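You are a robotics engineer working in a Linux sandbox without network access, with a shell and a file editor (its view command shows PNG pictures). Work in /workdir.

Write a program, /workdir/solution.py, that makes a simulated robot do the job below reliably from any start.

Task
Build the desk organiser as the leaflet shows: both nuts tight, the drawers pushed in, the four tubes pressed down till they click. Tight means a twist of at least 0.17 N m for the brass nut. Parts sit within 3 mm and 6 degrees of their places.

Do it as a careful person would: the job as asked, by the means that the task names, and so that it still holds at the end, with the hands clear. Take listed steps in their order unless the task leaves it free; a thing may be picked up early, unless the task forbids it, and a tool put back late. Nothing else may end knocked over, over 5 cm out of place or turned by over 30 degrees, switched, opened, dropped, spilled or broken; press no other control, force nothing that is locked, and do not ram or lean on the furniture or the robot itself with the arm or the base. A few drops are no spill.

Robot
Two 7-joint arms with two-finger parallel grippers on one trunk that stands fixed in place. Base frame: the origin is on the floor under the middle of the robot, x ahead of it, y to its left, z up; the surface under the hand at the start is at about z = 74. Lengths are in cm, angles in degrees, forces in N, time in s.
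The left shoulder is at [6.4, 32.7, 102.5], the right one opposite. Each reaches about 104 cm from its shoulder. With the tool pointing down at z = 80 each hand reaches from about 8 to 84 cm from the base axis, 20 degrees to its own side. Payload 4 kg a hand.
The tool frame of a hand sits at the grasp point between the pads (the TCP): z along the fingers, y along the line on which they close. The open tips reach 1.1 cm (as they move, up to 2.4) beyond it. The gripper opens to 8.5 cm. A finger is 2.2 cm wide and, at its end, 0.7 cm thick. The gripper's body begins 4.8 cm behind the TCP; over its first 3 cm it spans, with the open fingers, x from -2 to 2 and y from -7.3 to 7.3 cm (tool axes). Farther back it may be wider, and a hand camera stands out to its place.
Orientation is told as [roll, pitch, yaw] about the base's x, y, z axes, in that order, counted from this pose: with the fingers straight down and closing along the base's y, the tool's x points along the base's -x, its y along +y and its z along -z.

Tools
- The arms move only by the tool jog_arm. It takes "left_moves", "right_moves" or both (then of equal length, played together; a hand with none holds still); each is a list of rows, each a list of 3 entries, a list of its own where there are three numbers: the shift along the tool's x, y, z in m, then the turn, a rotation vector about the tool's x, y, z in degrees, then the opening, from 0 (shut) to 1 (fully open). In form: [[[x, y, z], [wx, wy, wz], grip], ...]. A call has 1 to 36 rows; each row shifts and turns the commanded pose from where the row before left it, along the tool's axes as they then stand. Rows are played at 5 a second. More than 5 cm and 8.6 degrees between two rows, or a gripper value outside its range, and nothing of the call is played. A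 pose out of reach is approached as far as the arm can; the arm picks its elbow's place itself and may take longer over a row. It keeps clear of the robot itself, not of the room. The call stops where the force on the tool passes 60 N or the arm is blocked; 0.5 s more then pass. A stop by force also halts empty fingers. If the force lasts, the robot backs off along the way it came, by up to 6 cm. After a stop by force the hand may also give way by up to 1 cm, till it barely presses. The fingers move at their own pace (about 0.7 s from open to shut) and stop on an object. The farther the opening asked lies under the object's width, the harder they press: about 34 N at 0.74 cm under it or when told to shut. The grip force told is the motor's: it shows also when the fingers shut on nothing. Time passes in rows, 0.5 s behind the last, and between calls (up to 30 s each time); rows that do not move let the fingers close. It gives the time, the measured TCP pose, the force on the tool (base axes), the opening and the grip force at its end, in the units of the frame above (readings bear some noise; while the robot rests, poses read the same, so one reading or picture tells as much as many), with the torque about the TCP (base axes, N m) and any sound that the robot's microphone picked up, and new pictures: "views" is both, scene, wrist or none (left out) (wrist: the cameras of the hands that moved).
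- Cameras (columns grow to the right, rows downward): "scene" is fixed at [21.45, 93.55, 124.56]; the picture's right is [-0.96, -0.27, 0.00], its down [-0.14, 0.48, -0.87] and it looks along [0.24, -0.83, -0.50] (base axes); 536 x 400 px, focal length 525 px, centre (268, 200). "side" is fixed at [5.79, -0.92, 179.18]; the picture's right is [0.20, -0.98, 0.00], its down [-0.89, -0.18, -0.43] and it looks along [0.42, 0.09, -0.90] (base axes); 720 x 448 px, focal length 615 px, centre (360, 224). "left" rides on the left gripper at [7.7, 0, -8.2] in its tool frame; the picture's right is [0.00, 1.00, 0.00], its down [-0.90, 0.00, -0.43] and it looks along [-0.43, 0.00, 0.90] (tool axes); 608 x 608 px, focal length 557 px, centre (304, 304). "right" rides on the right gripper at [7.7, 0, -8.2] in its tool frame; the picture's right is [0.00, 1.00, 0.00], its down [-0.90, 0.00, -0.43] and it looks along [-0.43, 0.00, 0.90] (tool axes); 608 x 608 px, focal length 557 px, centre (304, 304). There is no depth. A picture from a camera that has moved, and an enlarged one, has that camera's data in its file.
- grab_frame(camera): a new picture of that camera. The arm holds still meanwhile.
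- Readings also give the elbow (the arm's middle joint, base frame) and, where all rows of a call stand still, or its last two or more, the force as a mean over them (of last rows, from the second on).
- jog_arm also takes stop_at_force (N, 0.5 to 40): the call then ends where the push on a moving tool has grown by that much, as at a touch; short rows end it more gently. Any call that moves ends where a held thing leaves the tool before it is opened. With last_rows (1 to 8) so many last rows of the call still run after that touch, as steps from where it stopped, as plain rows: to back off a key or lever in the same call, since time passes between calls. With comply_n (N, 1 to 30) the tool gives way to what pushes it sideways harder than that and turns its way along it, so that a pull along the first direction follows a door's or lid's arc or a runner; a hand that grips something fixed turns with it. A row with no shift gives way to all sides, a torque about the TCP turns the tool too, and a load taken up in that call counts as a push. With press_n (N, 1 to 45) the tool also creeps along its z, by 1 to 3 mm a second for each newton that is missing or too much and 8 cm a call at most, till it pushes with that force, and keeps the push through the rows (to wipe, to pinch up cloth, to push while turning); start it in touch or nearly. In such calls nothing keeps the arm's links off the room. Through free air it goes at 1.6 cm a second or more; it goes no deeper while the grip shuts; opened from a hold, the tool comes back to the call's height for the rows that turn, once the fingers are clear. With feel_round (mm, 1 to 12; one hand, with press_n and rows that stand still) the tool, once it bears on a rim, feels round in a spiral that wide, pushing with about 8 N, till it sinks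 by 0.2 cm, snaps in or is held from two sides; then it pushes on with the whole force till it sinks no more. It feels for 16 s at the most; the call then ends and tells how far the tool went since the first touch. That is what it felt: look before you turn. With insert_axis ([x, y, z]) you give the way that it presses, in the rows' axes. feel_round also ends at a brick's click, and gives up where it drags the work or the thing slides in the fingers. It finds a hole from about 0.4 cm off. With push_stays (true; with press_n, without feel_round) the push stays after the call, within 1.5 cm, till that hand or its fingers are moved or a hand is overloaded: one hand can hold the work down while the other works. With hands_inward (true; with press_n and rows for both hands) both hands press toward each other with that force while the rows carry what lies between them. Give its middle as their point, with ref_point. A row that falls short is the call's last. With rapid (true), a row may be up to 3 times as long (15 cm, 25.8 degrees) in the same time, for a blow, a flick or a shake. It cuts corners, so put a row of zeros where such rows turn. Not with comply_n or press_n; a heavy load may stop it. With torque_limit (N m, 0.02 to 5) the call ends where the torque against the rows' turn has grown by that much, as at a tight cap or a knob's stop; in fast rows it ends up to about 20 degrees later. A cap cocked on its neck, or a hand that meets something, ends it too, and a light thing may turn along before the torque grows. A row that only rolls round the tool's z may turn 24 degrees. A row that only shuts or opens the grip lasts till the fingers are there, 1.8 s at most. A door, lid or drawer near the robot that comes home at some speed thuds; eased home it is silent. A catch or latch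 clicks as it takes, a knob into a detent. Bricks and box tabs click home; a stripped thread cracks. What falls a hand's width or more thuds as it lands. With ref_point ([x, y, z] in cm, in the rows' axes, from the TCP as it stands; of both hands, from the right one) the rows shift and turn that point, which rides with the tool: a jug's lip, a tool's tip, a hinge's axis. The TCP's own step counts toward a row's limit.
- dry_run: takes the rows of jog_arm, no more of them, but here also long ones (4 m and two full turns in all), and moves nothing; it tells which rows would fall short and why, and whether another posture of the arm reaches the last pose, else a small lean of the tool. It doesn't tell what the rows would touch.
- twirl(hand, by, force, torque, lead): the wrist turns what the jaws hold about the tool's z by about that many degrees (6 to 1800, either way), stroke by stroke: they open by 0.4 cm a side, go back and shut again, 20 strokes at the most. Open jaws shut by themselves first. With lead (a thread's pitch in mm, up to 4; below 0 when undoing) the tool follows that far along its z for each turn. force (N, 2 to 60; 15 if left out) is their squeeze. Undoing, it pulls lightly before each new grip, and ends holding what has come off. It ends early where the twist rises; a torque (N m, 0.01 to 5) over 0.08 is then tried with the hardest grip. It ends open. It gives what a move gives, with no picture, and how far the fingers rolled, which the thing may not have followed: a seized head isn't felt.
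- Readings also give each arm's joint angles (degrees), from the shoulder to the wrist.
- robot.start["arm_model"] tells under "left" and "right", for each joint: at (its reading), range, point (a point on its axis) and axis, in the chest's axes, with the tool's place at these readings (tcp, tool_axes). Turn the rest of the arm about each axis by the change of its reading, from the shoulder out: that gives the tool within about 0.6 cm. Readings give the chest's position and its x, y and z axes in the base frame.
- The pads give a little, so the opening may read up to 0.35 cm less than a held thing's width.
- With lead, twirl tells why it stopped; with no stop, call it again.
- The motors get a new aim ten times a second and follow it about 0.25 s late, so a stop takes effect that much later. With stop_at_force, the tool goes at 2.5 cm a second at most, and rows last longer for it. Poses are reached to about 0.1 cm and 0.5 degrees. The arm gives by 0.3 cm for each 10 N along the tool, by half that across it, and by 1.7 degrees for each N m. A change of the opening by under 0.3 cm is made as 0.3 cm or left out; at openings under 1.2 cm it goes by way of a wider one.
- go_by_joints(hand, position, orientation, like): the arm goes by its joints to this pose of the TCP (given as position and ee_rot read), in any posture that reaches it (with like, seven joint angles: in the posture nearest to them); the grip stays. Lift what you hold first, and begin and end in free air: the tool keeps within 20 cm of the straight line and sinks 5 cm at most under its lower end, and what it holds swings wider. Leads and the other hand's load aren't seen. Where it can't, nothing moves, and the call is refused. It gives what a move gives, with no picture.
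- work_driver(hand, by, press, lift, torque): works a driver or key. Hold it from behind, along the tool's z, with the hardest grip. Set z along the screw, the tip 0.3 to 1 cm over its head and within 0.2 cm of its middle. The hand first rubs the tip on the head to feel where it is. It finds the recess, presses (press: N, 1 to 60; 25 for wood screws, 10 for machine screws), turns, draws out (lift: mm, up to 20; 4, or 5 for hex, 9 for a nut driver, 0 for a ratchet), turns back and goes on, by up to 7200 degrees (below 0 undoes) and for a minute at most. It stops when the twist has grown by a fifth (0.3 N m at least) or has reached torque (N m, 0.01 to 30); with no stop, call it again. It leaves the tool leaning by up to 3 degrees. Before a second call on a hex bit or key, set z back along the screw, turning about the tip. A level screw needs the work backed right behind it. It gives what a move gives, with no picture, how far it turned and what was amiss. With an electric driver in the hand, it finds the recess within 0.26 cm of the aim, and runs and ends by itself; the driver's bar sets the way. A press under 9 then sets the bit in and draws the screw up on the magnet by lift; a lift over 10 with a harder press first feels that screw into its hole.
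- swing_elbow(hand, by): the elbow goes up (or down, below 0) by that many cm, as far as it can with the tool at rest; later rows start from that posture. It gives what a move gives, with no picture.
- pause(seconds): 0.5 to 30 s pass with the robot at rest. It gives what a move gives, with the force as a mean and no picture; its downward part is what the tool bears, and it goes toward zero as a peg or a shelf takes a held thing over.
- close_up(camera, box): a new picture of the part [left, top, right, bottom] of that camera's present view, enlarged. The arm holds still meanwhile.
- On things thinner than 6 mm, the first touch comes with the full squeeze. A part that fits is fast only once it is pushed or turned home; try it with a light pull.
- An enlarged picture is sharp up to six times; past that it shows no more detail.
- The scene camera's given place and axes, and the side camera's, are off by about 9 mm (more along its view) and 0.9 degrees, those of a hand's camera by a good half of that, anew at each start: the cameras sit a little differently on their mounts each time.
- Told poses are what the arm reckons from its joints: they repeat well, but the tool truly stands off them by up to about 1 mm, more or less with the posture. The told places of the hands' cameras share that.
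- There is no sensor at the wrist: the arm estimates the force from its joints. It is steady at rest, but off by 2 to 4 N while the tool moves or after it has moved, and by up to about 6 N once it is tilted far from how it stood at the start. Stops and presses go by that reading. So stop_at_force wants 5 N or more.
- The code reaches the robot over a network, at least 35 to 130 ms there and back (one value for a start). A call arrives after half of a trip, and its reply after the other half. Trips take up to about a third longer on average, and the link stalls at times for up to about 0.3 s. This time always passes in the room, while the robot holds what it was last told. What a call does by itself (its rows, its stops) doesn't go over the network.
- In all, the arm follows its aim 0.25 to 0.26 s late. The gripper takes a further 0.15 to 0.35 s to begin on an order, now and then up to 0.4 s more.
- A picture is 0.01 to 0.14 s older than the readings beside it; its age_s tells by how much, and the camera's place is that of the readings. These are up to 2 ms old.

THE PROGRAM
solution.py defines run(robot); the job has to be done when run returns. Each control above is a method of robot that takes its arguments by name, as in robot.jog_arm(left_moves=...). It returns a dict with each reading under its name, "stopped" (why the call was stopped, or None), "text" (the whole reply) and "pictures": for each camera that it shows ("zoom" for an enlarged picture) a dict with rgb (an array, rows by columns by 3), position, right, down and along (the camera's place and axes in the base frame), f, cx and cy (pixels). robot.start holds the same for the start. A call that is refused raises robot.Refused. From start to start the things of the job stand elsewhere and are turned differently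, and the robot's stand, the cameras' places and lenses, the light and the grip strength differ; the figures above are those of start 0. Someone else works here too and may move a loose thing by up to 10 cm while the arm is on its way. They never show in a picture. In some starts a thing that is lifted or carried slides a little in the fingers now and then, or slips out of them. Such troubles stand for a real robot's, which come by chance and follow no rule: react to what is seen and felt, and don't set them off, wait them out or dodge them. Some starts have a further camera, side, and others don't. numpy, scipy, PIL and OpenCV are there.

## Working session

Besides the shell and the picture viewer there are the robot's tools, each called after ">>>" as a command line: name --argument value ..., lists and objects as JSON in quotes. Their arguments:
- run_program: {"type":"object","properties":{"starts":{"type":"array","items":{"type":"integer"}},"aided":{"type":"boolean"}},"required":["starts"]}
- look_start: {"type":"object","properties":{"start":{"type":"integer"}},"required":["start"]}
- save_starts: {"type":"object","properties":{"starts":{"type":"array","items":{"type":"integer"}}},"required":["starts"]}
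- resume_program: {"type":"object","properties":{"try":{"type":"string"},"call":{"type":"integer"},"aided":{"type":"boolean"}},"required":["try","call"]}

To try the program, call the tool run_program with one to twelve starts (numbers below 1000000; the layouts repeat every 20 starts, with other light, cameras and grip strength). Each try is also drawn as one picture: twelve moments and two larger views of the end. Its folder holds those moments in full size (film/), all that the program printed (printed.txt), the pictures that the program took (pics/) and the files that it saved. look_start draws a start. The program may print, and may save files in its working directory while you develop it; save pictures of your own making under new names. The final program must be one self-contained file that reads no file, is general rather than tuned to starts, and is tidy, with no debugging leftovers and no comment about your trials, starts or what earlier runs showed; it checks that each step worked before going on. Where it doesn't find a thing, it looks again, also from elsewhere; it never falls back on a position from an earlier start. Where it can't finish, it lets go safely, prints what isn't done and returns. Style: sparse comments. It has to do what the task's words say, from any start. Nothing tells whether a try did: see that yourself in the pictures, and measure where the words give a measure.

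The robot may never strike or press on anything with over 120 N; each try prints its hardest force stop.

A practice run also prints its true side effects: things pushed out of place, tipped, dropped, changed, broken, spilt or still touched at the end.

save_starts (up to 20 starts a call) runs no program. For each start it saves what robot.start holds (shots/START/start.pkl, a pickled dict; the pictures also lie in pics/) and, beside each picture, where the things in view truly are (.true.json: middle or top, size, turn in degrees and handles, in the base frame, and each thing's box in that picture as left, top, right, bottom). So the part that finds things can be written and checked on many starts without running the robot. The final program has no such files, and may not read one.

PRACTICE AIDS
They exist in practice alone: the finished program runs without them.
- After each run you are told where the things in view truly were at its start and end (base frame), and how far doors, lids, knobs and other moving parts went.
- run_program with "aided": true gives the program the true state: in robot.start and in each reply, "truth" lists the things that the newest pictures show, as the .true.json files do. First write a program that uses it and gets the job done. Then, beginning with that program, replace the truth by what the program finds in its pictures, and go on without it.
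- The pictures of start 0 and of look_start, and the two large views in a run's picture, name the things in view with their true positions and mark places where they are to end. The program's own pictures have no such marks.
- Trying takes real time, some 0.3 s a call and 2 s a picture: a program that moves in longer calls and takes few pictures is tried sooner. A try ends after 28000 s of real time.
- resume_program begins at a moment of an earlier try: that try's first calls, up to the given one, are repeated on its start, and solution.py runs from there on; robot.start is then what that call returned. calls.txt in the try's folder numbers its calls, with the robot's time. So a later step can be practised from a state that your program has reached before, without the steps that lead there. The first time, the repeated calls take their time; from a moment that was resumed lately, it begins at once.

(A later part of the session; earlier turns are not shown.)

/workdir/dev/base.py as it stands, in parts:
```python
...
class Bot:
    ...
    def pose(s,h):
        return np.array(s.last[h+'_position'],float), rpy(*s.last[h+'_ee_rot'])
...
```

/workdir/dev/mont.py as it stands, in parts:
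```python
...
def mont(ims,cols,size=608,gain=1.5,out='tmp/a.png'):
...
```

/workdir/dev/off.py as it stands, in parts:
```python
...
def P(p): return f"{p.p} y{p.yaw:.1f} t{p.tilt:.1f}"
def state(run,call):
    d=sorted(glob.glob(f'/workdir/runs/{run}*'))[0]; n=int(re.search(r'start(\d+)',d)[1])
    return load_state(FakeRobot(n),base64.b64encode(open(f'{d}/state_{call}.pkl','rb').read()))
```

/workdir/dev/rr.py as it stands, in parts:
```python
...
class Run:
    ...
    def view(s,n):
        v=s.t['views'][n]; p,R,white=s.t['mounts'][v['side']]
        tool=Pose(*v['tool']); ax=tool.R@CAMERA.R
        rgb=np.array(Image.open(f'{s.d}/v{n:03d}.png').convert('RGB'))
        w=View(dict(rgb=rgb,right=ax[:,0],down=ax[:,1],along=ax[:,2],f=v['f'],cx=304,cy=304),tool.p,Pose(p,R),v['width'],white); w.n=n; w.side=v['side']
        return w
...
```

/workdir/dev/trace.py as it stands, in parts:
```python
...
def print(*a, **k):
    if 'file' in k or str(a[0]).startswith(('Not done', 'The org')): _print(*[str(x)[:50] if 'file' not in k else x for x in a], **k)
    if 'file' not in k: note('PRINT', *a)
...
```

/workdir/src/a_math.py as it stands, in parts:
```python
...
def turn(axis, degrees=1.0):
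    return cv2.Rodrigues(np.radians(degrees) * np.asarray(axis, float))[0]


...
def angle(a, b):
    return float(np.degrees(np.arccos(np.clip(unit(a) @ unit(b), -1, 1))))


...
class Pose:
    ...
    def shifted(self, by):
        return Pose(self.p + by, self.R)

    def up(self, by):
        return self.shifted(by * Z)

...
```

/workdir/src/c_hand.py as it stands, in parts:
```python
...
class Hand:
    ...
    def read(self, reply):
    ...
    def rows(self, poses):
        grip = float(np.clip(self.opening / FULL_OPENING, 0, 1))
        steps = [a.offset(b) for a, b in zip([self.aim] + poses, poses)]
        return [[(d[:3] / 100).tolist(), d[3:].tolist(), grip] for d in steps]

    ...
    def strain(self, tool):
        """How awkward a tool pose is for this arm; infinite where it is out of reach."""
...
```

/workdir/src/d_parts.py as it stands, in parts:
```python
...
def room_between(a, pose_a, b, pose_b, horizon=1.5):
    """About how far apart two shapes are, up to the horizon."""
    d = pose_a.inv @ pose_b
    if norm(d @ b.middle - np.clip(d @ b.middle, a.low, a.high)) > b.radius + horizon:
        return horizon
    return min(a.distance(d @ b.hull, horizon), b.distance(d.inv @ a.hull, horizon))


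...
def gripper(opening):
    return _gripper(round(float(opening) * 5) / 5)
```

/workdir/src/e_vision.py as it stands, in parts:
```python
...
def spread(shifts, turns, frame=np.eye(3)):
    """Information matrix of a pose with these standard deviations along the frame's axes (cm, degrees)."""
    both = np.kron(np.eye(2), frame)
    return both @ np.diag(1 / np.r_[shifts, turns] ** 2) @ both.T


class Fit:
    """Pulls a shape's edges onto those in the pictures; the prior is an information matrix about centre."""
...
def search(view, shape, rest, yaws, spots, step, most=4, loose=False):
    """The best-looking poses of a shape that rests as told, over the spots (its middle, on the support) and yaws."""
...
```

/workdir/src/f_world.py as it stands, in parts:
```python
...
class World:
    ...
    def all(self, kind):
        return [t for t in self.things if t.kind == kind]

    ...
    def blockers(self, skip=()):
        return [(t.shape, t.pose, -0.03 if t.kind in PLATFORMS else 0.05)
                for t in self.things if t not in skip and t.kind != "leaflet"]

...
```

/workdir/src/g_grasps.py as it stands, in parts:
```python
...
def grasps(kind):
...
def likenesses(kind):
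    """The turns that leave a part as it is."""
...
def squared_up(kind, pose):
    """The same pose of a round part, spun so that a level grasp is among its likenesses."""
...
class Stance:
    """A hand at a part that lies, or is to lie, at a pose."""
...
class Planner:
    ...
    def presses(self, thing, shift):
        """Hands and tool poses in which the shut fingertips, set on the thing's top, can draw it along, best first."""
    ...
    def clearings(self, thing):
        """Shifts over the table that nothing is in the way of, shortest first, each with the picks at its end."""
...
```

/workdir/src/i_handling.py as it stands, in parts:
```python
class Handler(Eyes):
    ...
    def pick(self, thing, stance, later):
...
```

```bash
cd /workdir && cat dev/trace.py dev/drop.py dev/off.py dev/make.sh dev/resume.sh dev/se.py dev/sm.py dev/lg.sh dev/ed.py
```

```text
# ---- dev only ----
import pickle, time, traceback, os
np.set_printoptions(precision=2, suppress=True, linewidth=200)
LOG = open('log.txt', 'w')
T0 = time.process_time()
NOW = {'t': 0, 'calls': 0, 'pic': 0}
def note(*a):
    print(f"[{NOW['t']:.0f} c{NOW['calls']} cpu{time.process_time()-T0:.0f}]", *a, file=LOG, flush=True)
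def P(p): return f"{p.p} y{p.yaw:.1f} t{p.tilt:.1f}"
class Spy:
    def __init__(s, r): s.r = r; s.start = r.start; s.Refused = r.Refused
    def __getattr__(s, name):
        def f(**k):
            NOW['calls'] += 1
            try: r = getattr(s.r, name)(**k)
            except s.r.Refused as e:
                note('REFUSED', name, e); raise
            NOW['t'] = r.get('t', NOW['t']) or NOW['t']
            side = k.get('hand') or ('left' if 'left_moves' in k else 'right')
            extra = [l for l in r['text'].split('\n') if l.strip() and not l.startswith(('stops so far', 't:', 'left_', 'right_', 'chest', 'left joints', 'right joints'))]
            extra = [l.replace("the force on the tool changed by as much as was asked; the commanded pose now lies on the row's line, as far along as the tool got", 'FORCE') for l in extra]
            opts = {a: b for a, b in k.items() if not a.endswith('_moves') and a not in ('like', 'position', 'orientation', 'hand')}
            if name == 'grab_frame': NOW['truth'] = r.get('truth')
            elif name == 'dry_run':
                if 'fall short' in r['text']: note('    dry', side, r['text'][:150].replace('\n', ' '))
            else:
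                n = len(k.get(side + '_moves', []))
                note('   ' + ('!' if opts or extra else ' '), name[:5], side[0], n, opts or '', np.array(r[side + '_position']), np.array(r[side + '_ee_rot']), 'F', np.array(r[side + '_force']), 'w', r[side + '_width'], r[side + '_finger_force'],
                     'q', np.round(r[side + '_joint angles']).astype(int) if name != 'jog_arm' or n > 8 else '', extra or '')
            return r
        return f
VIEWS = []
_look = Hand.look
def look(self):
    v = _look(self); v.n = NOW['pic'] = len(VIEWS)
    VIEWS.append(dict(side=self.side, tool=(v.tool.p, v.tool.R), width=self.width, call=NOW['calls'], f=v.f, t=NOW['t'], truth=NOW.get('truth')))
    cv2.imwrite(f'v{v.n:03d}.png', v.rgb[..., ::-1]); note('  look', v.n, self.side, P(v.tool))
    return v
Hand.look = look
class _K(dict):
    def __missing__(s, k): return 'organiser'
KINDS = _K({id(s): k for k, s in SHAPES.items()})
FITS = []
def keep(fit, tag, before=None):
    FITS.append(dict(tag=tag, kind=KINDS[id(fit.shape)], pose=(fit.pose.p, fit.pose.R), views=[v.n for v in fit.views], cams=[(v.camera.p, v.camera.R) for v in fit.views], q=fit.quality, before=before and (before.p, before.R), members=[(KINDS[id(s)], p.p, p.R) for s, p in fit.shape.members],
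                     blockers=[(KINDS[id(s)] if id(s) in KINDS else round(2 * s.prisms[5].outline[:, 0].min(), 1), p.p, p.R, m) for s, p, m in fit.blockers]))
    note('  FIT', len(FITS) - 1, tag, KINDS[id(fit.shape)], [v.n for v in fit.views], P(fit.pose), f'q{fit.quality:.2f} s{fit.support:.2f} c{fit.colour:.2f} n{fit.count}', '' if before is None else f'd{before.offset(fit.pose)}')
def wrapm(cls, name, after=None, before=None):
    if not hasattr(cls, name): return
    g = getattr(cls, name)
    def f(self, *a, **k):
        c = before(self, *a, **k) if before else None
        r = g(self, *a, **k)
        if after: after(self, r, c, *a, **k)
        return r
    setattr(cls, name, f)
INFIND = [0]
def _b(s, *a, **k): INFIND[0] += 1
def _a(s, r, c, kind, *a, **k):
    INFIND[0] -= 1
    for f in r: keep(f, 'find')
    if not r: note('  find', kind, 'nothing')
wrapm(World, 'find', _a, _b)
wrapm(World, 'fit', lambda s, r, c, kind, pose, *a, **k: INFIND[0] or keep(r, 'fit', pose))
def _a2(s, r, c, kind, pose, *a, **k):
    INFIND[0] -= 1; INFIND[0] or keep(r, 'refit', pose)
wrapm(World, 'refit', _a2, _b)
def _a3(s, r, c, kind, fit, *a, **k):
    INFIND[0] -= 1
    if r is not fit and not INFIND[0]: keep(r, 'TWIN', fit.pose)
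wrapm(World, 'right_way_round', _a3, _b)
def _a4(s, r, c, *a, **k):
    INFIND[0] -= 1; f = min(BASES, key=lambda f: norm(f.pose.offset(s.floor.pose))); keep(f, 'base', c)
BASES = []
def _b4(s, *a, **k):
    INFIND[0] += 1; BASES.clear(); return s.floor.pose
_fix = Builder.fix_base
def fix_base(s, view):
    c = _b4(s)
    try: _fix(s, view)
    except Lost:
        INFIND[0] -= 1; keep(BASES[0], 'base', c); raise
    _a4(s, None, c)
Builder.fix_base = fix_base
RECENT = []
wrapm(Fit, '__init__', lambda s, r, c, *a, **k: (RECENT.append(s), RECENT.__delitem__(slice(0, -8))))
def _held(s, r, c, hand, view, *a, **k):
    f = min(RECENT, key=lambda f: norm((hand.pose @ hand.held).offset(f.pose)))
    keep(f, 'SLID' if r else 'held', hand.pose @ c); note('     in tool', Pose(hand.held @ hand.grasp.point).p, turn_of(hand.held.R @ hand.grasp.tool.R), [round(g.support, 2) for g in RECENT[-5:]])
wrapm(Builder, 'feel_hold', _held, lambda s, hand, *a, **k: hand.held)
wrapm(World, 'fit_organiser', lambda s, r, c, pose, *a, **k: BASES.append(r) if INFIND[0] else keep(r, 'base', pose))
wrapm(Builder, 'measure', lambda s, r, c, job, *a: note('     off', job.name, r[1].p, turn_of(r[1].R)))
wrapm(Builder, 'aim', lambda s, r, c, *a: note('     goal', r.p))
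def U(p): return p and (p.p.tolist(), p.R.tolist())
def save_state(s):
    st = dict(table=s.world.table, spare=list(s.spare), things=[(t.kind, U(t.pose), U(t.seat)) for t in s.world.things],
              jobs=[s.world.things.index(j.thing) if j.thing in s.world.things else None for j in s.jobs], done=[(j.done, j.turned) for j in s.jobs],
              hands=[(U(h.mount), list(h.white), U(h.aim), h.opening) for h in s.hands], model=s.robot.start['arm_model'])
    pickle.dump(st, open(f"state_{NOW['calls']}.pkl", 'wb'))
def load_state(robot, blob):
    import base64
    st = pickle.loads(base64.b64decode(blob)); V = lambda u: u and Pose(*u)
    robot.start['arm_model'] = st['model']
    s = Builder(robot); s.world.table, s.spare = st['table'], np.array(st['spare'])
    for k, p, seat in st['things']: s.world.add(k, V(p)).seat = V(seat)
    s.floor, s.deck = s.world.all('floor')[0], s.world.all('deck')[0]; s.floor.seat = Pose()
    for j, i, d in zip(s.jobs, st['jobs'], st['done']): j.thing, (j.done, j.turned) = (None if i is None else s.world.things[i]), (d if isinstance(d, tuple) else (d, 0))
    for j in s.jobs: j.checked = bool(j.thing)
    for h, (m, w, aim, o) in zip(s.hands, st['hands']): h.mount, h.white, h.aim, h.opening = V(m), np.array(w), V(aim), o
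    return s
wrapm(Builder, 'install', None, lambda s, job: (note('=== JOB', job.name), save_state(s)))
wrapm(Hand, 'wiggle', None, lambda s, r, d: note(' WIGGLE', r, round(d, 2)))
def S(s): return f"{s.hand.side} tool {s.tool.p} yaw {heading(-s.tool.R[:,0]):.0f} tilt {angle(s.tool.R[:,2],-Z):.0f} pt {s.grasp.point} w {s.grasp.width} cost {s.cost:.2f}"
wrapm(Builder, 'pick', None, lambda s, t, st, *a: note(' PICK', t.kind, S(st)))
wrapm(Builder, 'build_in', None, lambda s, h, st, *a: note(' PLACE', S(st)))
wrapm(Builder, 'set_down', None, lambda s, h, st=None, *a: note(' SETDOWN', st and S(st)))
wrapm(Builder, 'drag', None, lambda s, t, p, *a: note(' DRAG', t.kind, P(t.pose), len(p)))
wrapm(Builder, 'pass_on', None, lambda s, a, b, *c: note(' PASS', S(a), '->', S(b)))
_cal = calibrate
def calibrate(m, v, t):
    r = _cal(m, v, t); note('CAL', CAMERA.offset(r[0]), [P(p) for p in r[1]], r[2]); return r
_print = print
def print(*a, **k):
    if 'file' in k or str(a[0]).startswith(('Not done', 'The org')): _print(*[str(x)[:50] if 'file' not in k else x for x in a], **k)
    if 'file' not in k: note('PRINT', *a)
_init = Builder.__init__
B = []
def init(self, robot):
    _init(self, robot); B.append(self)
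Builder.__init__ = init
_run = run
def run(robot):
    try: (DEV if 'DEV' in globals() else _run)(Spy(robot))
    except Exception:
        note(traceback.format_exc()); _print(traceback.format_exc().strip().split('\n')[-1])
    finally:
        note('END'); pickle.dump(dict(views=VIEWS, fits=FITS, mounts={h.side: (h.mount.p, h.mount.R, h.white) for h in B[0].hands}), open('trace.pkl', 'wb'))

# ---- practice harness: lets go of a carried part on purpose, to exercise the recovery ----
RNG = np.random.default_rng(int(time.time() * 1000) % 2**31)
DROP = {'p': globals().get('DROP_P', {}), 'armed': False, 'seen': set()}
def _arm(s, job):
    if job.name not in DROP['seen']:
        DROP['seen'].add(job.name); DROP['armed'] = RNG.random() < DROP['p'].get(job.kind, DROP['p'].get('*', 0.4))
wrapm(Builder, 'install', None, _arm)
_travel = Hand.travel
def travel(self, poses):
    if self.load and DROP['armed'] and len(poses) > 5:
        DROP['armed'] = False
        poses = [self.eased(p) for p in poses]
        k = int(RNG.integers(2, min(len(poses), 32) + 1)); part = (poses + poses[-1:] * 4)[:k + 4]
        rows = self.rows(part); wide = min((self.grasp.width + 1.0) / FULL_OPENING, 1)
        for r in rows[k - 1:]: r[2] = wide
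        load, self.load = self.load, None
        self.read(self.robot.jog_arm(**{self.side + '_moves': rows})); self.aim = part[-1]
        note(' HARNESS drop', load.kind, k, 'of', len(poses), self.pose.p)
        self.load = load; self.opening = 1; self.set_opening(0)
        return
    return _travel(self, poses)
Hand.travel = travel
# offline: B=state('015_start104',174) gives a Builder on a fake robot
exec(open('/workdir/dev/rr.py').read())
import base64,re
class FakeRobot:
    class Refused(Exception): pass
    def __init__(s,n): s.start=pickle.load(open(f'/workdir/shots/{n%20}/start.pkl','rb'))
_t=open('/workdir/dev/trace.py').read()
exec(_t[_t.index('def load_state'):_t.index("wrapm(Builder, 'install'")])
exec(_t[_t.index('def S(s)'):_t.index("wrapm(Builder, 'pick'")])
def P(p): return f"{p.p} y{p.yaw:.1f} t{p.tilt:.1f}"
def state(run,call):
    d=sorted(glob.glob(f'/workdir/runs/{run}*'))[0]; n=int(re.search(r'start(\d+)',d)[1])
    return load_state(FakeRobot(n),base64.b64encode(open(f'{d}/state_{call}.pkl','rb').read()))
#!/bin/bash
# make.sh [final | extra dev files]
cd /workdir
if [ "$1" = final ]; then cat src/*.py > solution.py; else cat src/*.py dev/trace.py "$@" > solution.py; fi
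python -m py_compile solution.py
#!/bin/bash
# resume.sh RUNPREFIX CALL [extra.py]: solution.py that goes on from a saved state
cd /workdir
f=$(ls runs/$1*/state_$2.pkl | head -1)
{ echo "BLOB = '$(base64 -w0 $f)'"; if [ -n "$3" ]; then cat $3; else echo "def DEV(robot):
    NOW['calls'] = $2
    b = load_state(robot, BLOB); b.assemble(); b.leave()"; fi; } > tmp/_res.py
dev/make.sh tmp/_res.py
# se.py RUN: only the jobs with drops or errors, without the routine steps
import subprocess,sys,re
out=subprocess.run(['python','dev/sm.py',sys.argv[1],'-n','60'],capture_output=True,text=True).stdout
for l in out.split('\n'):
    if l.startswith('#'): print(l); continue
    if '!!' not in l and 'line ' not in l: continue
    l=re.sub(r' (J|THUD|REF|tw\d+T?|SNAP)(?= |$)','',l); l=re.sub(r' place\([^)]*\)',' P',l); l=re.sub(r' \[[^\]]*\](?= !!)','',l)
    l=re.sub(r'HARNESS drop \w+ \d+ of \d+','DROP',l); l=re.sub(r'the \w+ slipped out of the fingers','slip',l); l=re.sub(r'\((l|r) y\S+ t(\d+) c(\d+)\S*\)',r'(\1\2)',l)
    if l.count('!!')==1 and 'slip' in l and '<' not in l and '-a' not in sys.argv: print('   ',l.split(':')[0].strip(),'ok'); continue
    print(l[:int(sys.argv[2]) if len(sys.argv)>2 and sys.argv[2].isdigit() else 600])
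# sm.py RUN [-v] [-n MAXERR]: very brief log; without -v only the jobs with something unusual
import sys,glob,re
V='-v' in sys.argv; N=int(sys.argv[sys.argv.index('-n')+1]) if '-n' in sys.argv else 4
for d in sorted(glob.glob(f'/workdir/runs/{sys.argv[1]}*')):
    jobs=[['survey:',False,[]]]; last=''; errs=0
    for l in open(d+'/log.txt'):
        j=jobs[-1]; out=j[2]
        m=re.match(r'\[(\d+) c(\d+) cpu(\d+)\] *(.*)',l)
        if not m:
            if re.match(r'\S*(Error|Trouble|Lost|Dropped)',l) or (l.startswith('  File') and ', in f' not in l): out.append(l.strip().replace('File "solution.py", ','')[:150]); j[1]=True
            continue
        t,c,cpu,x=m.groups(); x=re.sub(r' +',' ',x).replace('[ ','[').replace(' ]',']')
        if x.startswith('END'): last+=f' END {t}s cpu{cpu}'
        elif x.startswith(('PRINT Not done','PRINT The org')): last=x[6:50]
        elif errs>=N: continue
        elif x.startswith('==='): jobs.append([f'[c{c}] {x[8:]}:',False,[]])
        elif x.startswith(('PICK','PLACE','SETDOWN')): m=re.match(r'(\w+) .*?(left|right) .*yaw (\S+) tilt (\d+).*cost (\S+)',x); out.append(f'{m[1].lower()}({m[2][0]} y{m[3]} t{m[4]} c{m[5]})' if m else x[:30])
        elif x.startswith('WIGGLE'): out.append('wig'+x.split()[1]); j[1]=True
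        elif x.startswith(('DRAG','HARNESS')): out.append(x[:60]); j[1]=True
        elif x.startswith('PASS'): out.append('PASS')
        elif x.startswith('PRINT'): out.append(f'!!c{c} {x[6:].split(": ",1)[-1]} |'); j[1]=True; errs+=1
        elif x.startswith('FIT'):
            m=re.match(r'FIT (\d+) (\w+) (\w+) .* q(\S+) s(\S+) c(\S+) n(\d+)',x)
            if m[3]=='nut' and m[2]=='refit' and float(re.search(r' t(\S+) q',x)[1])>150 and float(m[5])<0.7: continue
            if m[2]=='SLID' or float(m[5])<0.7 or (float(m[6])<0.6 and m[2]!='base'):
                if not (out and out[-1].startswith('<') and len(out)>1 and out[-2].startswith('<')): out.append(f'<{m[1]} {m[2]} {m[3][:5]} s{m[5]} c{m[6]} n{m[7]}>')
                j[1]=True
        elif x.startswith('off'):
            v=[float(a) for a in re.findall(r'-?\d+\.\d*',x)]
            if V or (abs(v[1])>0.12 or max(map(abs,v[3:]))>1.5 or ('drawer' not in x and abs(v[0])>0.16) or ('nut' not in x and abs(v[2])>0.15)): out.append('off'+x[x.index('['):]); j[1]=True
        elif 'twirl' in x[:10]: m=re.search(r"'torque': ([\d.]+).*rolled: (\S+)'",x); out.append(f"tw{m[2][:-2]}"+('T' if 'rose' in x else '')+(x[x.index('stopped'):][:80] if 'stopped' in x and 'rose to the torque' not in x else ''))
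        elif 'go_by' in x[:10]: out.append('J')
        elif 'feel_round' in x: out.append('FEEL'+''.join(re.findall(r'touch: (\[.*?\])',x))); j[1]=True
        elif 'heard' in x: h=re.findall(r"heard: ([^']*)",x)[0]; out.append(h.upper()); j[1]|=h!='snap'
        elif "['" in x and 'FORCE' not in x: out.append(x[x.index("['"):][:100]); j[1]=True
        elif x.startswith('REFUSED'): out.append('REF')
    print('#',d.split('/')[-1],last)
    for n,u,o in jobs:
        if u or V: print('  ',n,' '.join(o))
#!/bin/bash
# lg.sh RUN FROMCALL TOCALL: log between calls (ALL=1: plain moves too)
f=$(ls -d /workdir/runs/$1* | tail -1)/log.txt
awk -v a="$2" -v b="$3" '{c=substr($2,2)+0} /^\[/{p=(c>=a&&c<=b)} p' $f | sed -E 's/^\[[0-9]+ (c[0-9]+) cpu[0-9]+\]/\1/; s/ +/ /g; s/\[ /[/g; s/ \]/]/g; s/ q $//; s/ q +$//; s/stop_at_force/saf/; s/jog_a //' | if [ -z "$ALL" ]; then grep -vE '^c[0-9]+ ([lr] [0-9]+ |look )'; else cat; fi | cut -c1-${W:-250}
def sub(f,a,b,n=1):
    f='/workdir/'+(f if '/' in f else [g for g in __import__('glob').glob('src/*.py') if g.startswith('src/'+f)][0])
    s=open(f).read(); assert a in s,(f,a); open(f,'w').write(s.replace(a,b,n))

def cut(f,a,b,new):
    import glob
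    f=[g for g in glob.glob('/workdir/src/*.py') if g.startswith('/workdir/src/'+f)][0]; s=open(f).read(); i=s.index(a); j=s.index(b,i+1) if b else len(s)
    open(f,'w').write(s[:i]+new+s[j:])
```

```bash
cd /workdir && cat dev/rr.py dev/lib.py dev/mont.py; ls runs | tail -30; ls runs/024_start1002 | grep state | tr '\n' ' '; du -sh runs; df -h . | tail -1
```

```text
# load a run: R=load('runs/006_start0'); R.view(n)
exec(open('/workdir/dev/lib.py').read())
from PIL import Image
class Run:
    def __init__(s,d):
        if not d.startswith('runs'): d=sorted(glob.glob(f'/workdir/runs/{d}*'))[0]
        s.d=d; s.t=pickle.load(open(d+'/trace.pkl','rb'))
    def view(s,n):
        v=s.t['views'][n]; p,R,white=s.t['mounts'][v['side']]
        tool=Pose(*v['tool']); ax=tool.R@CAMERA.R
        rgb=np.array(Image.open(f'{s.d}/v{n:03d}.png').convert('RGB'))
        w=View(dict(rgb=rgb,right=ax[:,0],down=ax[:,1],along=ax[:,2],f=v['f'],cx=304,cy=304),tool.p,Pose(p,R),v['width'],white); w.n=n; w.side=v['side']
        return w
    def fit(s,i,k=-1,up=2,crop=True):
        f=s.t['fits'][i]; v=s.view(f['views'][k]); v.camera=Pose(*f['cams'][k]); pose=Pose(*f['pose'])
        shape=SHAPES.get(f['kind'])
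        if shape is None:
            ms=[(k,SHAPES[k],Pose(p,R)) for k,p,R in f['members']]; pl=("floor", "wall", "deck", "cheek", "divider")
            shape=Assembly([m[1:] for m in ms if m[0] in pl],[m[1:] for m in ms if m[0] not in pl]); shape.corners=shape.edges[:,:3]
        im=overlay(v,[(shape,pose)],[(SHAPES.get(k) or gripper(k),Pose(p,R),m) for k,p,R,m in f['blockers']],up)
        if crop:
            u=v.project(pose@shape.corners)*up; a=np.clip(u.min(0)-30,0,608*up).astype(int); b=np.clip(u.max(0)+30,0,608*up).astype(int)
            if (b-a).min()>10: im=im[a[1]:b[1],a[0]:b[0]]
        return (f"{i} {f['tag']} {f['kind']} q{f['q']:.2f}",im)
import glob,pickle,sys,time,json
sys.path.insert(0,'/workdir/dev')
from mont import mont
exec(''.join(open(f).read() for f in sorted(glob.glob('/workdir/src/*.py'))))
np.set_printoptions(precision=2,suppress=True,linewidth=200)
def overlay(view,items,blockers=(),up=2,gain=1.4):
    im=cv2.resize(np.clip(view.rgb*gain,0,255).astype(np.uint8),None,fx=up,fy=up,interpolation=cv2.INTER_CUBIC)
    for shape,pose in items:
        e=view.visible_edges(shape,pose,blockers)
        for u in view.project(pose@e[:,:3]): cv2.circle(im,tuple(int(v) for v in np.round(((u+.5)*up-.5)*16)),18,(255,0,255),-1,cv2.LINE_AA,4)
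    return im
import pickle,sys,numpy as np,cv2
def mont(ims,cols,size=608,gain=1.5,out='tmp/a.png'):
    rows=(len(ims)+cols-1)//cols
    W=np.zeros((rows*size,cols*size,3),np.uint8)
    for i,(tag,im) in enumerate(ims):
        im=np.clip(im.astype(float)*gain,0,255).astype(np.uint8)
        s=size/max(im.shape[:2]); im=cv2.resize(im,None,fx=s,fy=s,interpolation=cv2.INTER_AREA) if s!=1 else im.copy()
        cv2.putText(im,str(tag),(5,20),0,.6,(255,0,255),2)
        W[(i//cols)*size:(i//cols)*size+im.shape[0],(i%cols)*size:(i%cols)*size+im.shape[1]]=im
    cv2.imwrite(out,W[...,::-1])
020_start115
020_start116
020_start118
020_start119
020_start128
020_start129
020_start131
021_start120
021_start121
021_start122
021_start125
021_start138
021_start148
022_start127
022_start130
022_start132
022_start133
022_start144
022_start146
022_start157
022_start158
023_start1000
023_start1001
023_start1003
023_start1017
024_start1002
024_start1006
024_start1009
024_start1012
024_start1037
state_103.pkl state_136.pkl state_158.pkl state_61.pkl 4.8G	runs
/dev/vda        252G  6.4G   75G   8% /
```

```bash
cd /workdir && python dev/se.py 024 400
```

```text
# 024_start1002 Not done: right wall, middle wall, left wall END 429s cpu135
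   [c61] right wall: pick(l15) <18 refit wall s0.69 c0.89 n428> P DROP !!c77 slip | DRAG wall [71.24 9.82 76.85] y39.7 t103.9 0 !!c103 no way to hold the right wall was found |
   [c103] middle wall: DRAG wall [71.24 9.82 76.85] y39.7 t103.9 0 !!c103 no way to hold the middle wall was found |
   [c103] left wall: DRAG wall [71.24 9.82 76.85] y39.7 t103.9 0 !!c103 no way to hold the left wall was found |
   [c103] right wall: DRAG wall [71.24 9.82 76.85] y39.7 t103.9 0 !!c103 no way to hold the right wall was found |
   [c103] middle wall: DRAG wall [71.24 9.82 76.85] y39.7 t103.9 0 !!c103 no way to hold the middle wall was found |
   [c103] left wall: DRAG wall [71.24 9.82 76.85] y39.7 t103.9 0 !!c103 no way to hold the left wall was found | <28 find wall s0.53 c0.88 n575> <43 find wall s0.56 c0.86 n663>
   [c136] right wall: DRAG wall [71.25 9.82 76.86] y39.7 t104.0 0 !!c158 no way to hold the right wall was found |
   [c158] middle wall: DRAG wall [71.25 9.82 76.86] y39.7 t104.0 0 !!c158 no way to hold the middle wall was found |
   [c158] left wall: DRAG wall [71.25 9.82 76.86] y39.7 t104.0 0 !!c158 no way to hold the left wall was found |
   [c158] right wall: DRAG wall [71.25 9.82 76.86] y39.7 t104.0 0 !!c158 no way to hold the right wall was found |
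   [c158] middle wall: DRAG wall [71.25 9.82 76.86] y39.7 t104.0 0 !!c158 no way to hold the middle wall was found |
   [c158] left wall: DRAG wall [71.25 9.82 76.86] y39.7 t104.0 0 !!c158 no way to hold the left wall was found | !!c158 a part cannot be got at |
# 024_start1006 Not done: right nut, left drawer, right draw END 1017s cpu184
   [c61] right wall: pick(l15) P DROP [50.92 -16.4 82.37] <19 held wall s0.53 c0.76 n132> wig0.15 wig0.25 wig0.35 !!c98 the wall does not go into its place | P <21 SLID wall s0.89 c0.89 n148>
    [c136] left wall ok
    [c236] left nut ok
   [c352] right nut: DRAG nut [53.18 5.71 75.17] y177.8 t90.8 0 !!c352 no way to hold the right nut was found |
   [c352] right nut: DRAG nut [53.18 5.71 75.17] y177.8 t90.8 0 !!c352 no way to hold the right nut was found |
   [c370] right nut: DRAG nut [53.15 5.73 75.23] y-12.1 t90.5 0 !!c391 no way to hold the right nut was found |
   [c391] right nut: DRAG nut [53.15 5.73 75.23] y-12.1 t90.5 0 !!c391 no way to hold the right nut was found | !!c391 a part cannot be got at |
# 024_start1009 Not done: deck, left nut, right nut, left dr END 708s cpu336
   [c78] right wall: <32 find wall s0.59 c0.89 n490> <33 find wall s0.53 c0.91 n475> DRAG wall [30.98 2.1 75.08] y1.4 t96.7 0 !!c93 no way to hold the right wall was found |
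   [c93] middle wall: DRAG wall [30.98 2.1 75.08] y1.4 t96.7 0 !!c93 no way to hold the middle wall was found |
   [c93] left wall: DRAG wall [30.98 2.1 75.08] y1.4 t96.7 0 !!c93 no way to hold the left wall was found |
   [c93] right wall: DRAG wall [30.98 2.1 75.08] y1.4 t96.7 0 !!c93 no way to hold the right wall was found |
   [c93] middle wall: DRAG wall [30.98 2.1 75.08] y1.4 t96.7 0 !!c93 no way to hold the middle wall was found |
   [c93] left wall: DRAG wall [30.98 2.1 75.08] y1.4 t96.7 0 !!c93 no way to hold the left wall was found |
   [c193] deck: pick(l0) P DROP !!c208 slip | DRAG deck [46.84 0.84 73.67] y0.1 t1.9 0 !!c230 no way to hold the deck was found |
   [c230] deck: DRAG deck [46.84 0.84 73.67] y0.1 t1.9 0 !!c230 no way to hold the deck was found | <77 find divid s0.66 c0.95 n412> <87 find nut s0.57 c0.94 n290> <94 find cheek s0.57 c0.91 n520> <99 find nut s0.60 c0.93 n428>
   [c265] deck: DRAG deck [46.84 0.84 73.67] y0.1 t1.9 0 !!c265 no way to hold the deck was found |
   [c265] deck: DRAG deck [46.84 0.84 73.67] y0.1 t1.9 0 !!c265 no way to hold the deck was found | !!c265 a part cannot be got at |
# 024_start1012 Not done: inner cheek, outer cheek, reel END 2130s cpu443
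    [c62] right wall ok
    [c144] left wall ok
    [c262] left nut ok
    [c365] right nut ok
    [c555] green tube ok
   [c652] yellow tube: pick(r0) PASS <151 fit yello s0.86 c0.59 n177> P !!c714 the right hand does not reach [48. 15. 99.] | P
   [c736] blue tube: pick(l15) P DROP !!c753 the blue is not made out in the fingers | ['stopped in row 1 (left hand): the held thing left the tool; the commanded pose is now the measured !!c756 slip | pick(l0) P <168 SLID blue s0.79 c0.92 n75>
   [c829] inner cheek: pick(l0) P !!c842 slip | DRAG cheek [52.22 47.86 75.27] y1.9 t0.1 0 DRAG cheek [53. 46.91 76.15] y2.0 t25.0 0 !!c851 no way to hold the inner cheek was found |
   [c851] outer cheek: DRAG cheek [52.22 47.86 75.27] y1.9 t0.1 0 DRAG cheek [53. 46.91 76.15] y2.0 t25.0 0 !!c851 no way to hold the outer cheek was found |
   [c851] divider: pick(l0) <181 refit divid s0.45 c0.71 n160> <182 find divid s0.69 c0.95 n140> !!c862 the divider is not where it was | pick(l18) P DROP [61.54 3.05 90.15] <186 SLID divid s0.95 c0.77 n56> <189 SLID divid s0.73 c0.98 n256>
   [c889] inner cheek: DRAG cheek [52.22 47.86 75.27] y1.9 t0.1 0 DRAG cheek [53. 46.91 76.15] y2.0 t25.0 0 !!c889 no way to hold the inner cheek was found |
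   [c889] outer cheek: DRAG cheek [52.22 47.86 75.27] y1.9 t0.1 0 DRAG cheek [53. 46.91 76.15] y2.0 t25.0 0 !!c889 no way to hold the outer cheek was found | <193 find cheek s0.65 c0.88 n476> <194 find cheek s0.60 c0.96 n408>
   [c908] inner cheek: DRAG cheek [60.87 -2.27 75.25] y2.7 t0.3 0 !!c908 no way to hold the inner cheek was found |
   [c908] outer cheek: DRAG cheek [60.87 -2.27 75.25] y2.7 t0.3 0 !!c908 no way to hold the outer cheek was found |
   [c908] inner cheek: DRAG cheek [60.87 -2.27 75.25] y2.7 t0.3 0 !!c908 no way to hold the inner cheek was found |
   [c908] outer cheek: DRAG cheek [60.87 -2.27 75.25] y2.7 t0.3 0 !!c908 no way to hold the outer cheek was found | !!c908 a part cannot be got at |
# 024_start1037 Not done: inner cheek, outer cheek, reel END 2103s cpu382
    [c106] left wall ok
   [c209] left nut: pick(r0) P DROP !!c222 slip | <53 find nut s0.65 c0.94 n253> pick(l1) P
   [c409] left drawer: pick(r0) P !!c445 the drawer does not go into its bay | P
    [c474] right drawer ok
   [c576] yellow tube: pick(r0) !!c590 the yellow lies otherwise than it seemed | pick(r15) !!c597 the yellow lies otherwise than it seemed | pick(r0) PASS P
    [c668] pink tube ok
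   [c739] inner cheek: pick(l0) P THUD, DROP !!c756 slip | <172 find cheek s0.60 c0.92 n457> DRAG cheek [52.63 7.54 81.22] y-95.4 t102.5 0 <173 find cheek s0.69 c0.90 n160> <174 find cheek s0.66 c0.96 n259> DRAG cheek [54.04 -4.4 80.35] y0.3 t5.1 0 !!c805 no way to hold the inner cheek was found |
   [c805] outer cheek: DRAG cheek [54.04 -4.4 80.35] y0.3 t5.1 0 !!c805 no way to hold the outer cheek was found |
   [c829] inner cheek: DRAG cheek [54.04 -4.4 80.35] y0.3 t5.1 0 !!c829 no way to hold the inner cheek was found |
   [c829] outer cheek: DRAG cheek [54.04 -4.4 80.35] y0.3 t5.1 0 !!c829 no way to hold the outer cheek was found |
   [c848] inner cheek: <186 find cheek s0.61 c0.93 n457> DRAG cheek [50.53 -3.97 80.63] y-0.5 t3.9 0 !!c871 no way to hold the inner cheek was found |
   [c871] outer cheek: DRAG cheek [50.53 -3.97 80.63] y-0.5 t3.9 0 !!c871 no way to hold the outer cheek was found |
   [c871] inner cheek: DRAG cheek [50.53 -3.97 80.63] y-0.5 t3.9 0 !!c871 no way to hold the inner cheek was found |
   [c871] outer cheek: DRAG cheek [50.53 -3.97 80.63] y-0.5 t3.9 0 !!c871 no way to hold the outer cheek was found | !!c871 a part cannot be got at |
```

```bash
cd /workdir && cat > tmp/t.py <<'E'
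exec(open('dev/off.py').read())
ims=[]
for run,call in (('024_start1002',103),('024_start1006',352),('024_start1012',851),('022_start132',377)):
    R=Run(run); vs=[i for i,v in enumerate(R.t['views']) if v['call']<=call]
    print(run,vs[-3:])
    for n in vs[-2:]: ims.append((f'{run} {n}',R.view(n).rgb))
mont(ims,4,456,1.3)
E
python tmp/t.py
```

```text
024_start1002 [17, 18, 19]
024_start1006 [58, 59, 60]
024_start1012 [152, 153, 154]
022_start132 [56, 57, 58]
```

View /workdir/tmp/a.png

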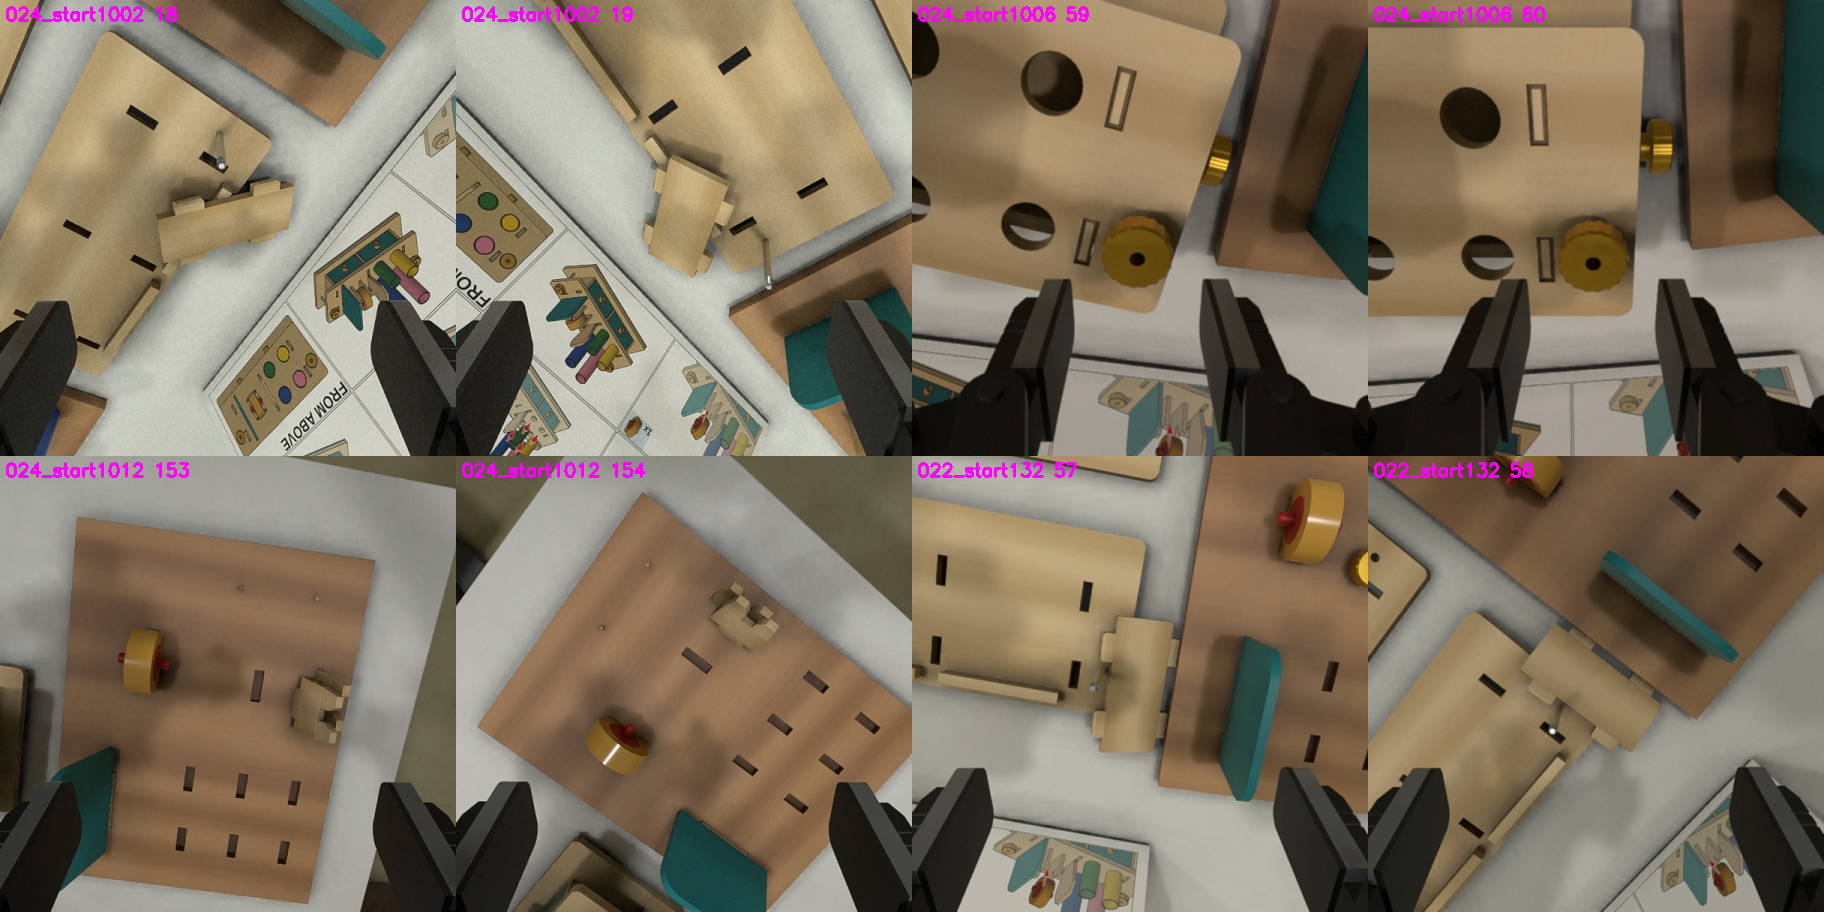

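```bash
cd /workdir && cat > tmp/t.py <<'E'
exec(open('dev/off.py').read())
import collections
def why(B,th):
    W=B.world; pose=squared_up(th.kind,th.pose); rows=[]
    for hand in B.hands:
        for gi,g in enumerate(grasps(th.kind)):
            for like in likenesses(th.kind):
                tool=pose@like@g.tool
                if hand.strain(tool)==np.inf: continue
                st=Stance(hand,g,pose@like,0)
                if hand.strain(st.hover)==np.inf: continue
                worst=min([(room_between(gripper(g.opening),tool,t.shape,t.pose),t.kind) for t in W.things if t is not th]+[((tool@gripper(g.opening).corners)[:,2].min()-W.table,'table')])
                rows.append((round(worst[0],2),worst[1],hand.side[0],g.point.tolist(),g.width,round(angle(tool.R[:,2],-Z))))
    rows.sort(reverse=True); print(th.kind,P(th.pose),len(rows))
    for r in rows[:5]: print('   ',r)
    ways=[turn(Z,a)@X for a in range(0,360,30)]
    room=lambda s: W.room(th.shape,th.pose.shifted(s).up(0.2),[th])
    print('   room0',round(room(0),2),[round(room(w),2) for w in ways]); print('   presses',len(list(B.planner.presses(th,X))), 'clear',[(np.round(s,1).tolist(),len(p)) for s,p in itertools.islice(B.planner.clearings(th),6)])
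for run,call,k in (('024_start1002',103,'wall'),('024_start1006',352,'nut'),('024_start1012',851,'cheek'),('022_start132',377,'wall')):
    B=state(run,call)
    for th in B.world.all(k):
        if not th.seat and (th.pose.tilt>10 or k=='cheek'): why(B,th)
E
python tmp/t.py
```

```text
wall [71.24  9.82 76.85] y39.7 t103.9 0
   room0 0.2 [np.float64(0.26), np.float64(0.26), np.float64(0.26), 0.2, 0.03, -0.12, -0.17, -0.12, 0.03, 0.2, np.float64(0.26), np.float64(0.26)]
   presses 64 clear []
nut [53.18  5.71 75.17] y177.8 t90.8 78
    (-1.29, 'divider', 'l', [0.0, 0.0, 0.9], 2.45, 41)
    (-1.29, 'divider', 'l', [0.0, 0.0, 0.9], 2.45, 41)
    (-1.29, 'deck', 'r', [0.0, 0.0, 0.9], 2.45, 41)
    (-1.29, 'deck', 'r', [0.0, 0.0, 0.9], 2.45, 33)
    (-1.29, 'deck', 'r', [0.0, 0.0, 0.9], 2.45, 33)
   room0 0.21 [np.float64(0.21), 0.08, -0.27, -0.4, -0.27, 0.08, np.float64(0.21), -0.03, -0.34, -0.4, -0.21, 0.2]
   presses 28 clear [([2.0, 0.0, 0.0], 0), ([-2.0, 0.0, 0.0], 0), ([4.0, 0.0, 0.0], 0), ([7.0, 0.0, 0.0], 0), ([10.0, 0.0, 0.0], 0)]
cheek [52.22 47.86 75.27] y1.9 t0.1 64
    (-0.22, 'cheek', 'l', [1.0, 0.0, 3.0], 0.6, 35)
    (-0.24, 'cheek', 'l', [1.3, 0.0, 3.6], 0.6, 30)
    (-0.25, 'cheek', 'l', [1.0, 0.0, 3.0], 0.6, 35)
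    (-0.26, 'cheek', 'l', [1.3, 0.0, 3.6], 0.6, 30)
    (-0.27, 'cheek', 'l', [0.0, 0.0, 2.2], 0.6, 30)
   room0 -0.54 [-0.54, -0.54, -0.54, -0.54, -0.54, -0.54, -0.54, -0.54, -0.54, -0.54, -0.54, -0.54]
   presses 0 clear [([2.0, 3.5, 0.0], 18), ([0.0, 4.0, 0.0], 48), ([-2.0, 3.5, 0.0], 46), ([3.5, 6.1, 0.0], 66), ([0.0, 7.0, 0.0], 68), ([-3.5, 6.1, 0.0], 66)]
cheek [53.   46.91 76.15] y2.0 t25.0 90
    (0.02, 'cheek', 'l', [0.0, 0.0, 1.3], 4.2, 45)
    (0.02, 'cheek', 'l', [0.0, 0.0, 1.3], 4.2, 45)
    (-0.01, 'cheek', 'l', [1.3, 0.0, 3.6], 0.6, 38)
    (-0.01, 'cheek', 'l', [1.3, 0.0, 3.6], 0.6, 38)
    (-0.05, 'cheek', 'l', [1.3, 0.0, 3.6], 0.6, 30)
   room0 -0.3 [-0.28, -0.28, -0.3, -0.29, -0.27, -0.3, -0.3, -0.26, -0.27, -0.19, -0.07, -0.3]
   presses 0 clear [([1.7, 1.0, 0.0], 10), ([1.0, 1.7, 0.0], 6), ([0.0, 2.0, 0.0], 0), ([-1.0, 1.7, 0.0], 0), ([-1.7, 1.0, 0.0], 0), ([-1.7, -1.0, 0.0], 0)]
wall [46.19 -1.97 75.12] y130.7 t88.5 288
    (0.29, 'deck', 'r', [2.8, 0.0, -0.35], 2.0, 16)
    (0.29, 'deck', 'r', [2.8, 0.0, -0.35], 2.0, 16)
    (0.29, 'deck', 'l', [2.8, 0.0, -0.35], 2.0, 16)
    (0.29, 'deck', 'l', [2.8, 0.0, -0.35], 2.0, 16)
    (0.28, 'deck', 'r', [-2.8, 0.0, 2.1], 5.8, 2)
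   room0 -0.02 [-0.02, 0.13, 0.13, 0.13, 0.13, 0.13, -0.02, -0.17, -0.19, -0.19, -0.19, -0.17]
   presses 200 clear [([1.0, 1.7, 0.0], 108), ([0.0, 2.0, 0.0], 112), ([-1.0, 1.7, 0.0], 120), ([-1.7, 1.0, 0.0], 120), ([0.0, 4.0, 0.0], 104), ([-2.0, 3.5, 0.0], 112)]
wall [64.54 23.44 75.21] y-177.9 t98.4 144
    (-0.27, 'floor', 'l', [2.8, 0.0, -0.35], 2.0, 7)
    (-0.27, 'floor', 'l', [2.8, 0.0, -0.35], 2.0, 7)
    (-0.41, 'floor', 'l', [2.8, 0.0, -0.35], 2.0, 23)
    (-0.41, 'floor', 'l', [2.8, 0.0, -0.35], 2.0, 23)
    (-0.43, 'floor', 'l', [2.8, 0.0, -0.35], 2.0, 7)
   room0 -0.28 [-0.25, -0.57, -0.57, -0.57, -0.57, -0.57, -0.32, -0.26, -0.34, -0.34, -0.34, -0.26]
   presses 11 clear []
```

```bash
cd /workdir && cat > dev/nat.py <<'E'
import glob,re,sys
for d in sorted(glob.glob('/workdir/runs/0*')):
    try: L=open(d+'/log.txt').read().split('\n')
    except: continue
    if any('HARNESS' in l for l in L) or d.split('/')[-1][:3]<(sys.argv[1] if len(sys.argv)>1 else '0'): continue
    out=[];pick=None
    for i,l in enumerate(L):
        m=re.search(r'\[(\d+) c(\d+).*PICK (\w+) \w+ tool \[([^\]]*)\]',l)
        if m: pick=(m[3],[round(float(x)) for x in m[4].split()]); tl=None
        m=re.search(r'\[(\d+) c(\d+).*PRINT.*slipped',l)
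        if m and pick:
            prev=[x for x in L[max(0,i-3):i] if 'jog_a' in x]
            at=re.search(r'\[ *([-\d. ]+)\] \[',prev[-1][15:]) if prev else None
            f=next((x for x in L[i:i+60] if ' find ' in x and 'FIT' in x),'')
            g=re.search(r'\] \[ *([-\d. ]+)\] y\S+ t(\S+) q(\S+)',f)
            r=lambda s:[round(float(x)) for x in s.split()]
            out.append(f"{pick[0]}{pick[1]}>{at and r(at[1])}>{g and (r(g[1]),round(float(g[2])))}".replace(' ',''))
    if out: print(d.split('/')[-1][:3],d.split('start')[-1],' '.join(out))
E
python dev/nat.py 012
```

```text
016 117 nut[35,-5,76]>[35,-3,86]>([32,3,75],88)
017 126 nut[50,34,77]>[34,-6,84]>([38,-14,74],2)
017 142 nut[49,37,78]>[50,8,92]>None
020 118 drawer[57,-27,80]>[55,-15,94]>([52,-24,75],0)
020 129 nut[33,28,78]>[38,23,87]>([32,28,75],4)
020 131 deck[30,2,81]>[42,2,92]>([32,2,75],7)
021 122 drawer[53,-19,80]>[53,-13,94]>([40,-16,74],0) drawer[53,-34,80]>[53,-16,87]>([58,-20,75],0)
022 132 wall[64,39,79]>[62,17,90]>([65,24,76],109) wall[64,48,79]>[62,13,83]>([61,13,76],91)
022 133 drawer[39,-40,79]>[38,-37,91]>([44,-40,75],1)
022 144 deck[35,12,81]>[46,12,92]>([37,12,74],0)
022 146 wall[52,23,79]>[52,-7,83]>([51,-7,75],88)
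```

```bash
cd /workdir && grep -E "CAL|look (9|10|11|12|13|14|15) " runs/024_start1009/log.txt | cut -c1-230; cat > tmp/t.py <<'E'
exec(open('dev/off.py').read())
R=Run('024_start1009')
B=state('024_start1009',78)
for n in range(1,16):
    v=R.view(n); out=[]
    for t in B.world.things:
        if t.kind in('floor','deck','divider','board','wall','cheek'):
            f=Fit(t.shape,t.pose,[v],spread((1,1,0.02),(0.02,0.02,2)),B.world.blockers([t]),0.8)
            if f.count>60 and f.support>0.6: out.append(f"{t.kind[:3]}{np.round(f.pose.p-t.pose.p,1)[:2]}".replace(' ',','))
    print(n,v.side[0],' '.join(out))
E
python tmp/t.py
```

```text
[23 c19 cpu6] CAL [-0.25  0.15 -0.21 -0.52 -0.15 -0.6 ] ['[46.57  0.91 74.01] y0.1 t0.0', '[31.56  0.87 74.01] y0.8 t0.0'] 4
[65 c36 cpu10] CAL [-0.39 -0.15  0.42  0.37 -0.15 -0.18] ['[46.52  1.05 74.01] y0.0 t0.0', '[31.51  1.02 74.01] y0.7 t0.0'] 4
[96 c46 cpu11]   look 9 left [ 33.03  29.08 109.09] y179.7 t170.0
[106 c50 cpu11]   look 10 left [38.45 35.75 99.01] y129.7 t175.0
[117 c57 cpu11]   look 11 right [ 33.96 -29.88 108.99] y179.9 t169.8
[127 c61 cpu11]   look 12 right [ 44.56 -37.9  108.35] y-134.8 t174.9
[169 c67 cpu52]   look 13 left [30.37 28.16 99.4 ] y-140.0 t170.4
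[186 c75 cpu52]   look 14 right [ 31.14 -31.   103.26] y149.9 t170.2
[189 c78 cpu52]   look 15 right [ 52.99 -30.95 103.47] y179.9 t165.2
1 l dec[,0.,,-0.1] flo[-0.,,-0.1] boa[-0.2,-0.1] div[-0.2,-0.1]
2 l dec[,0.1,-0.1] flo[,0.1,-0.2] boa[,0.1,-0.5] div[-0.1,-0.2]
3 l dec[,0.1,-0.2] flo[,0.1,-0.1] boa[-0.1,-0.2]
4 l dec[,0.1,-0.2] flo[,0.,,-0.2] boa[-0.2,-0.2] div[-0.2,-0.1] wal[-0.2,-0.2] che[-0.1,,0.1]
5 r dec[,0.,-0.] flo[,0.,-0.] boa[0.,,0.2]
6 r dec[-0.,,0.] flo[-0.,,0.] boa[-0.2,,0.1]
7 r dec[0.,0.] flo[0.,0.] boa[,0.2,-0.1]
8 r dec[-0.,,0.] flo[-0.,,0.] boa[-0.,,-0.3]
9 l dec[0.2,0.,] flo[0.2,0.,] boa[0.,0.] div[-0.1,-0.,] wal[-0.,,-0.1] wal[,0.,-0.] che[,0.1,-0.2] che[-0.,-0.]
10 l flo[0.,,0.4] boa[,0.,,-0.1] div[-0.2,,0.3] wal[-0.1,,0.,] wal[-0.1,,0.2] che[-0.,-0.]
11 r flo[-0.,,-0.1] boa[,0.,-0.]
12 r flo[-0.1,-0.,] boa[-0.,,0.]
13 l dec[0.2,0.,] boa[-0.,,0.] div[0.1,0.,] wal[-0.,-0.] wal[-0.,,0.] che[,0.,,-0.2]
14 r boa[-0.,-0.] wal[-0.,-0.]
15 r boa[,0.,-0.]
```

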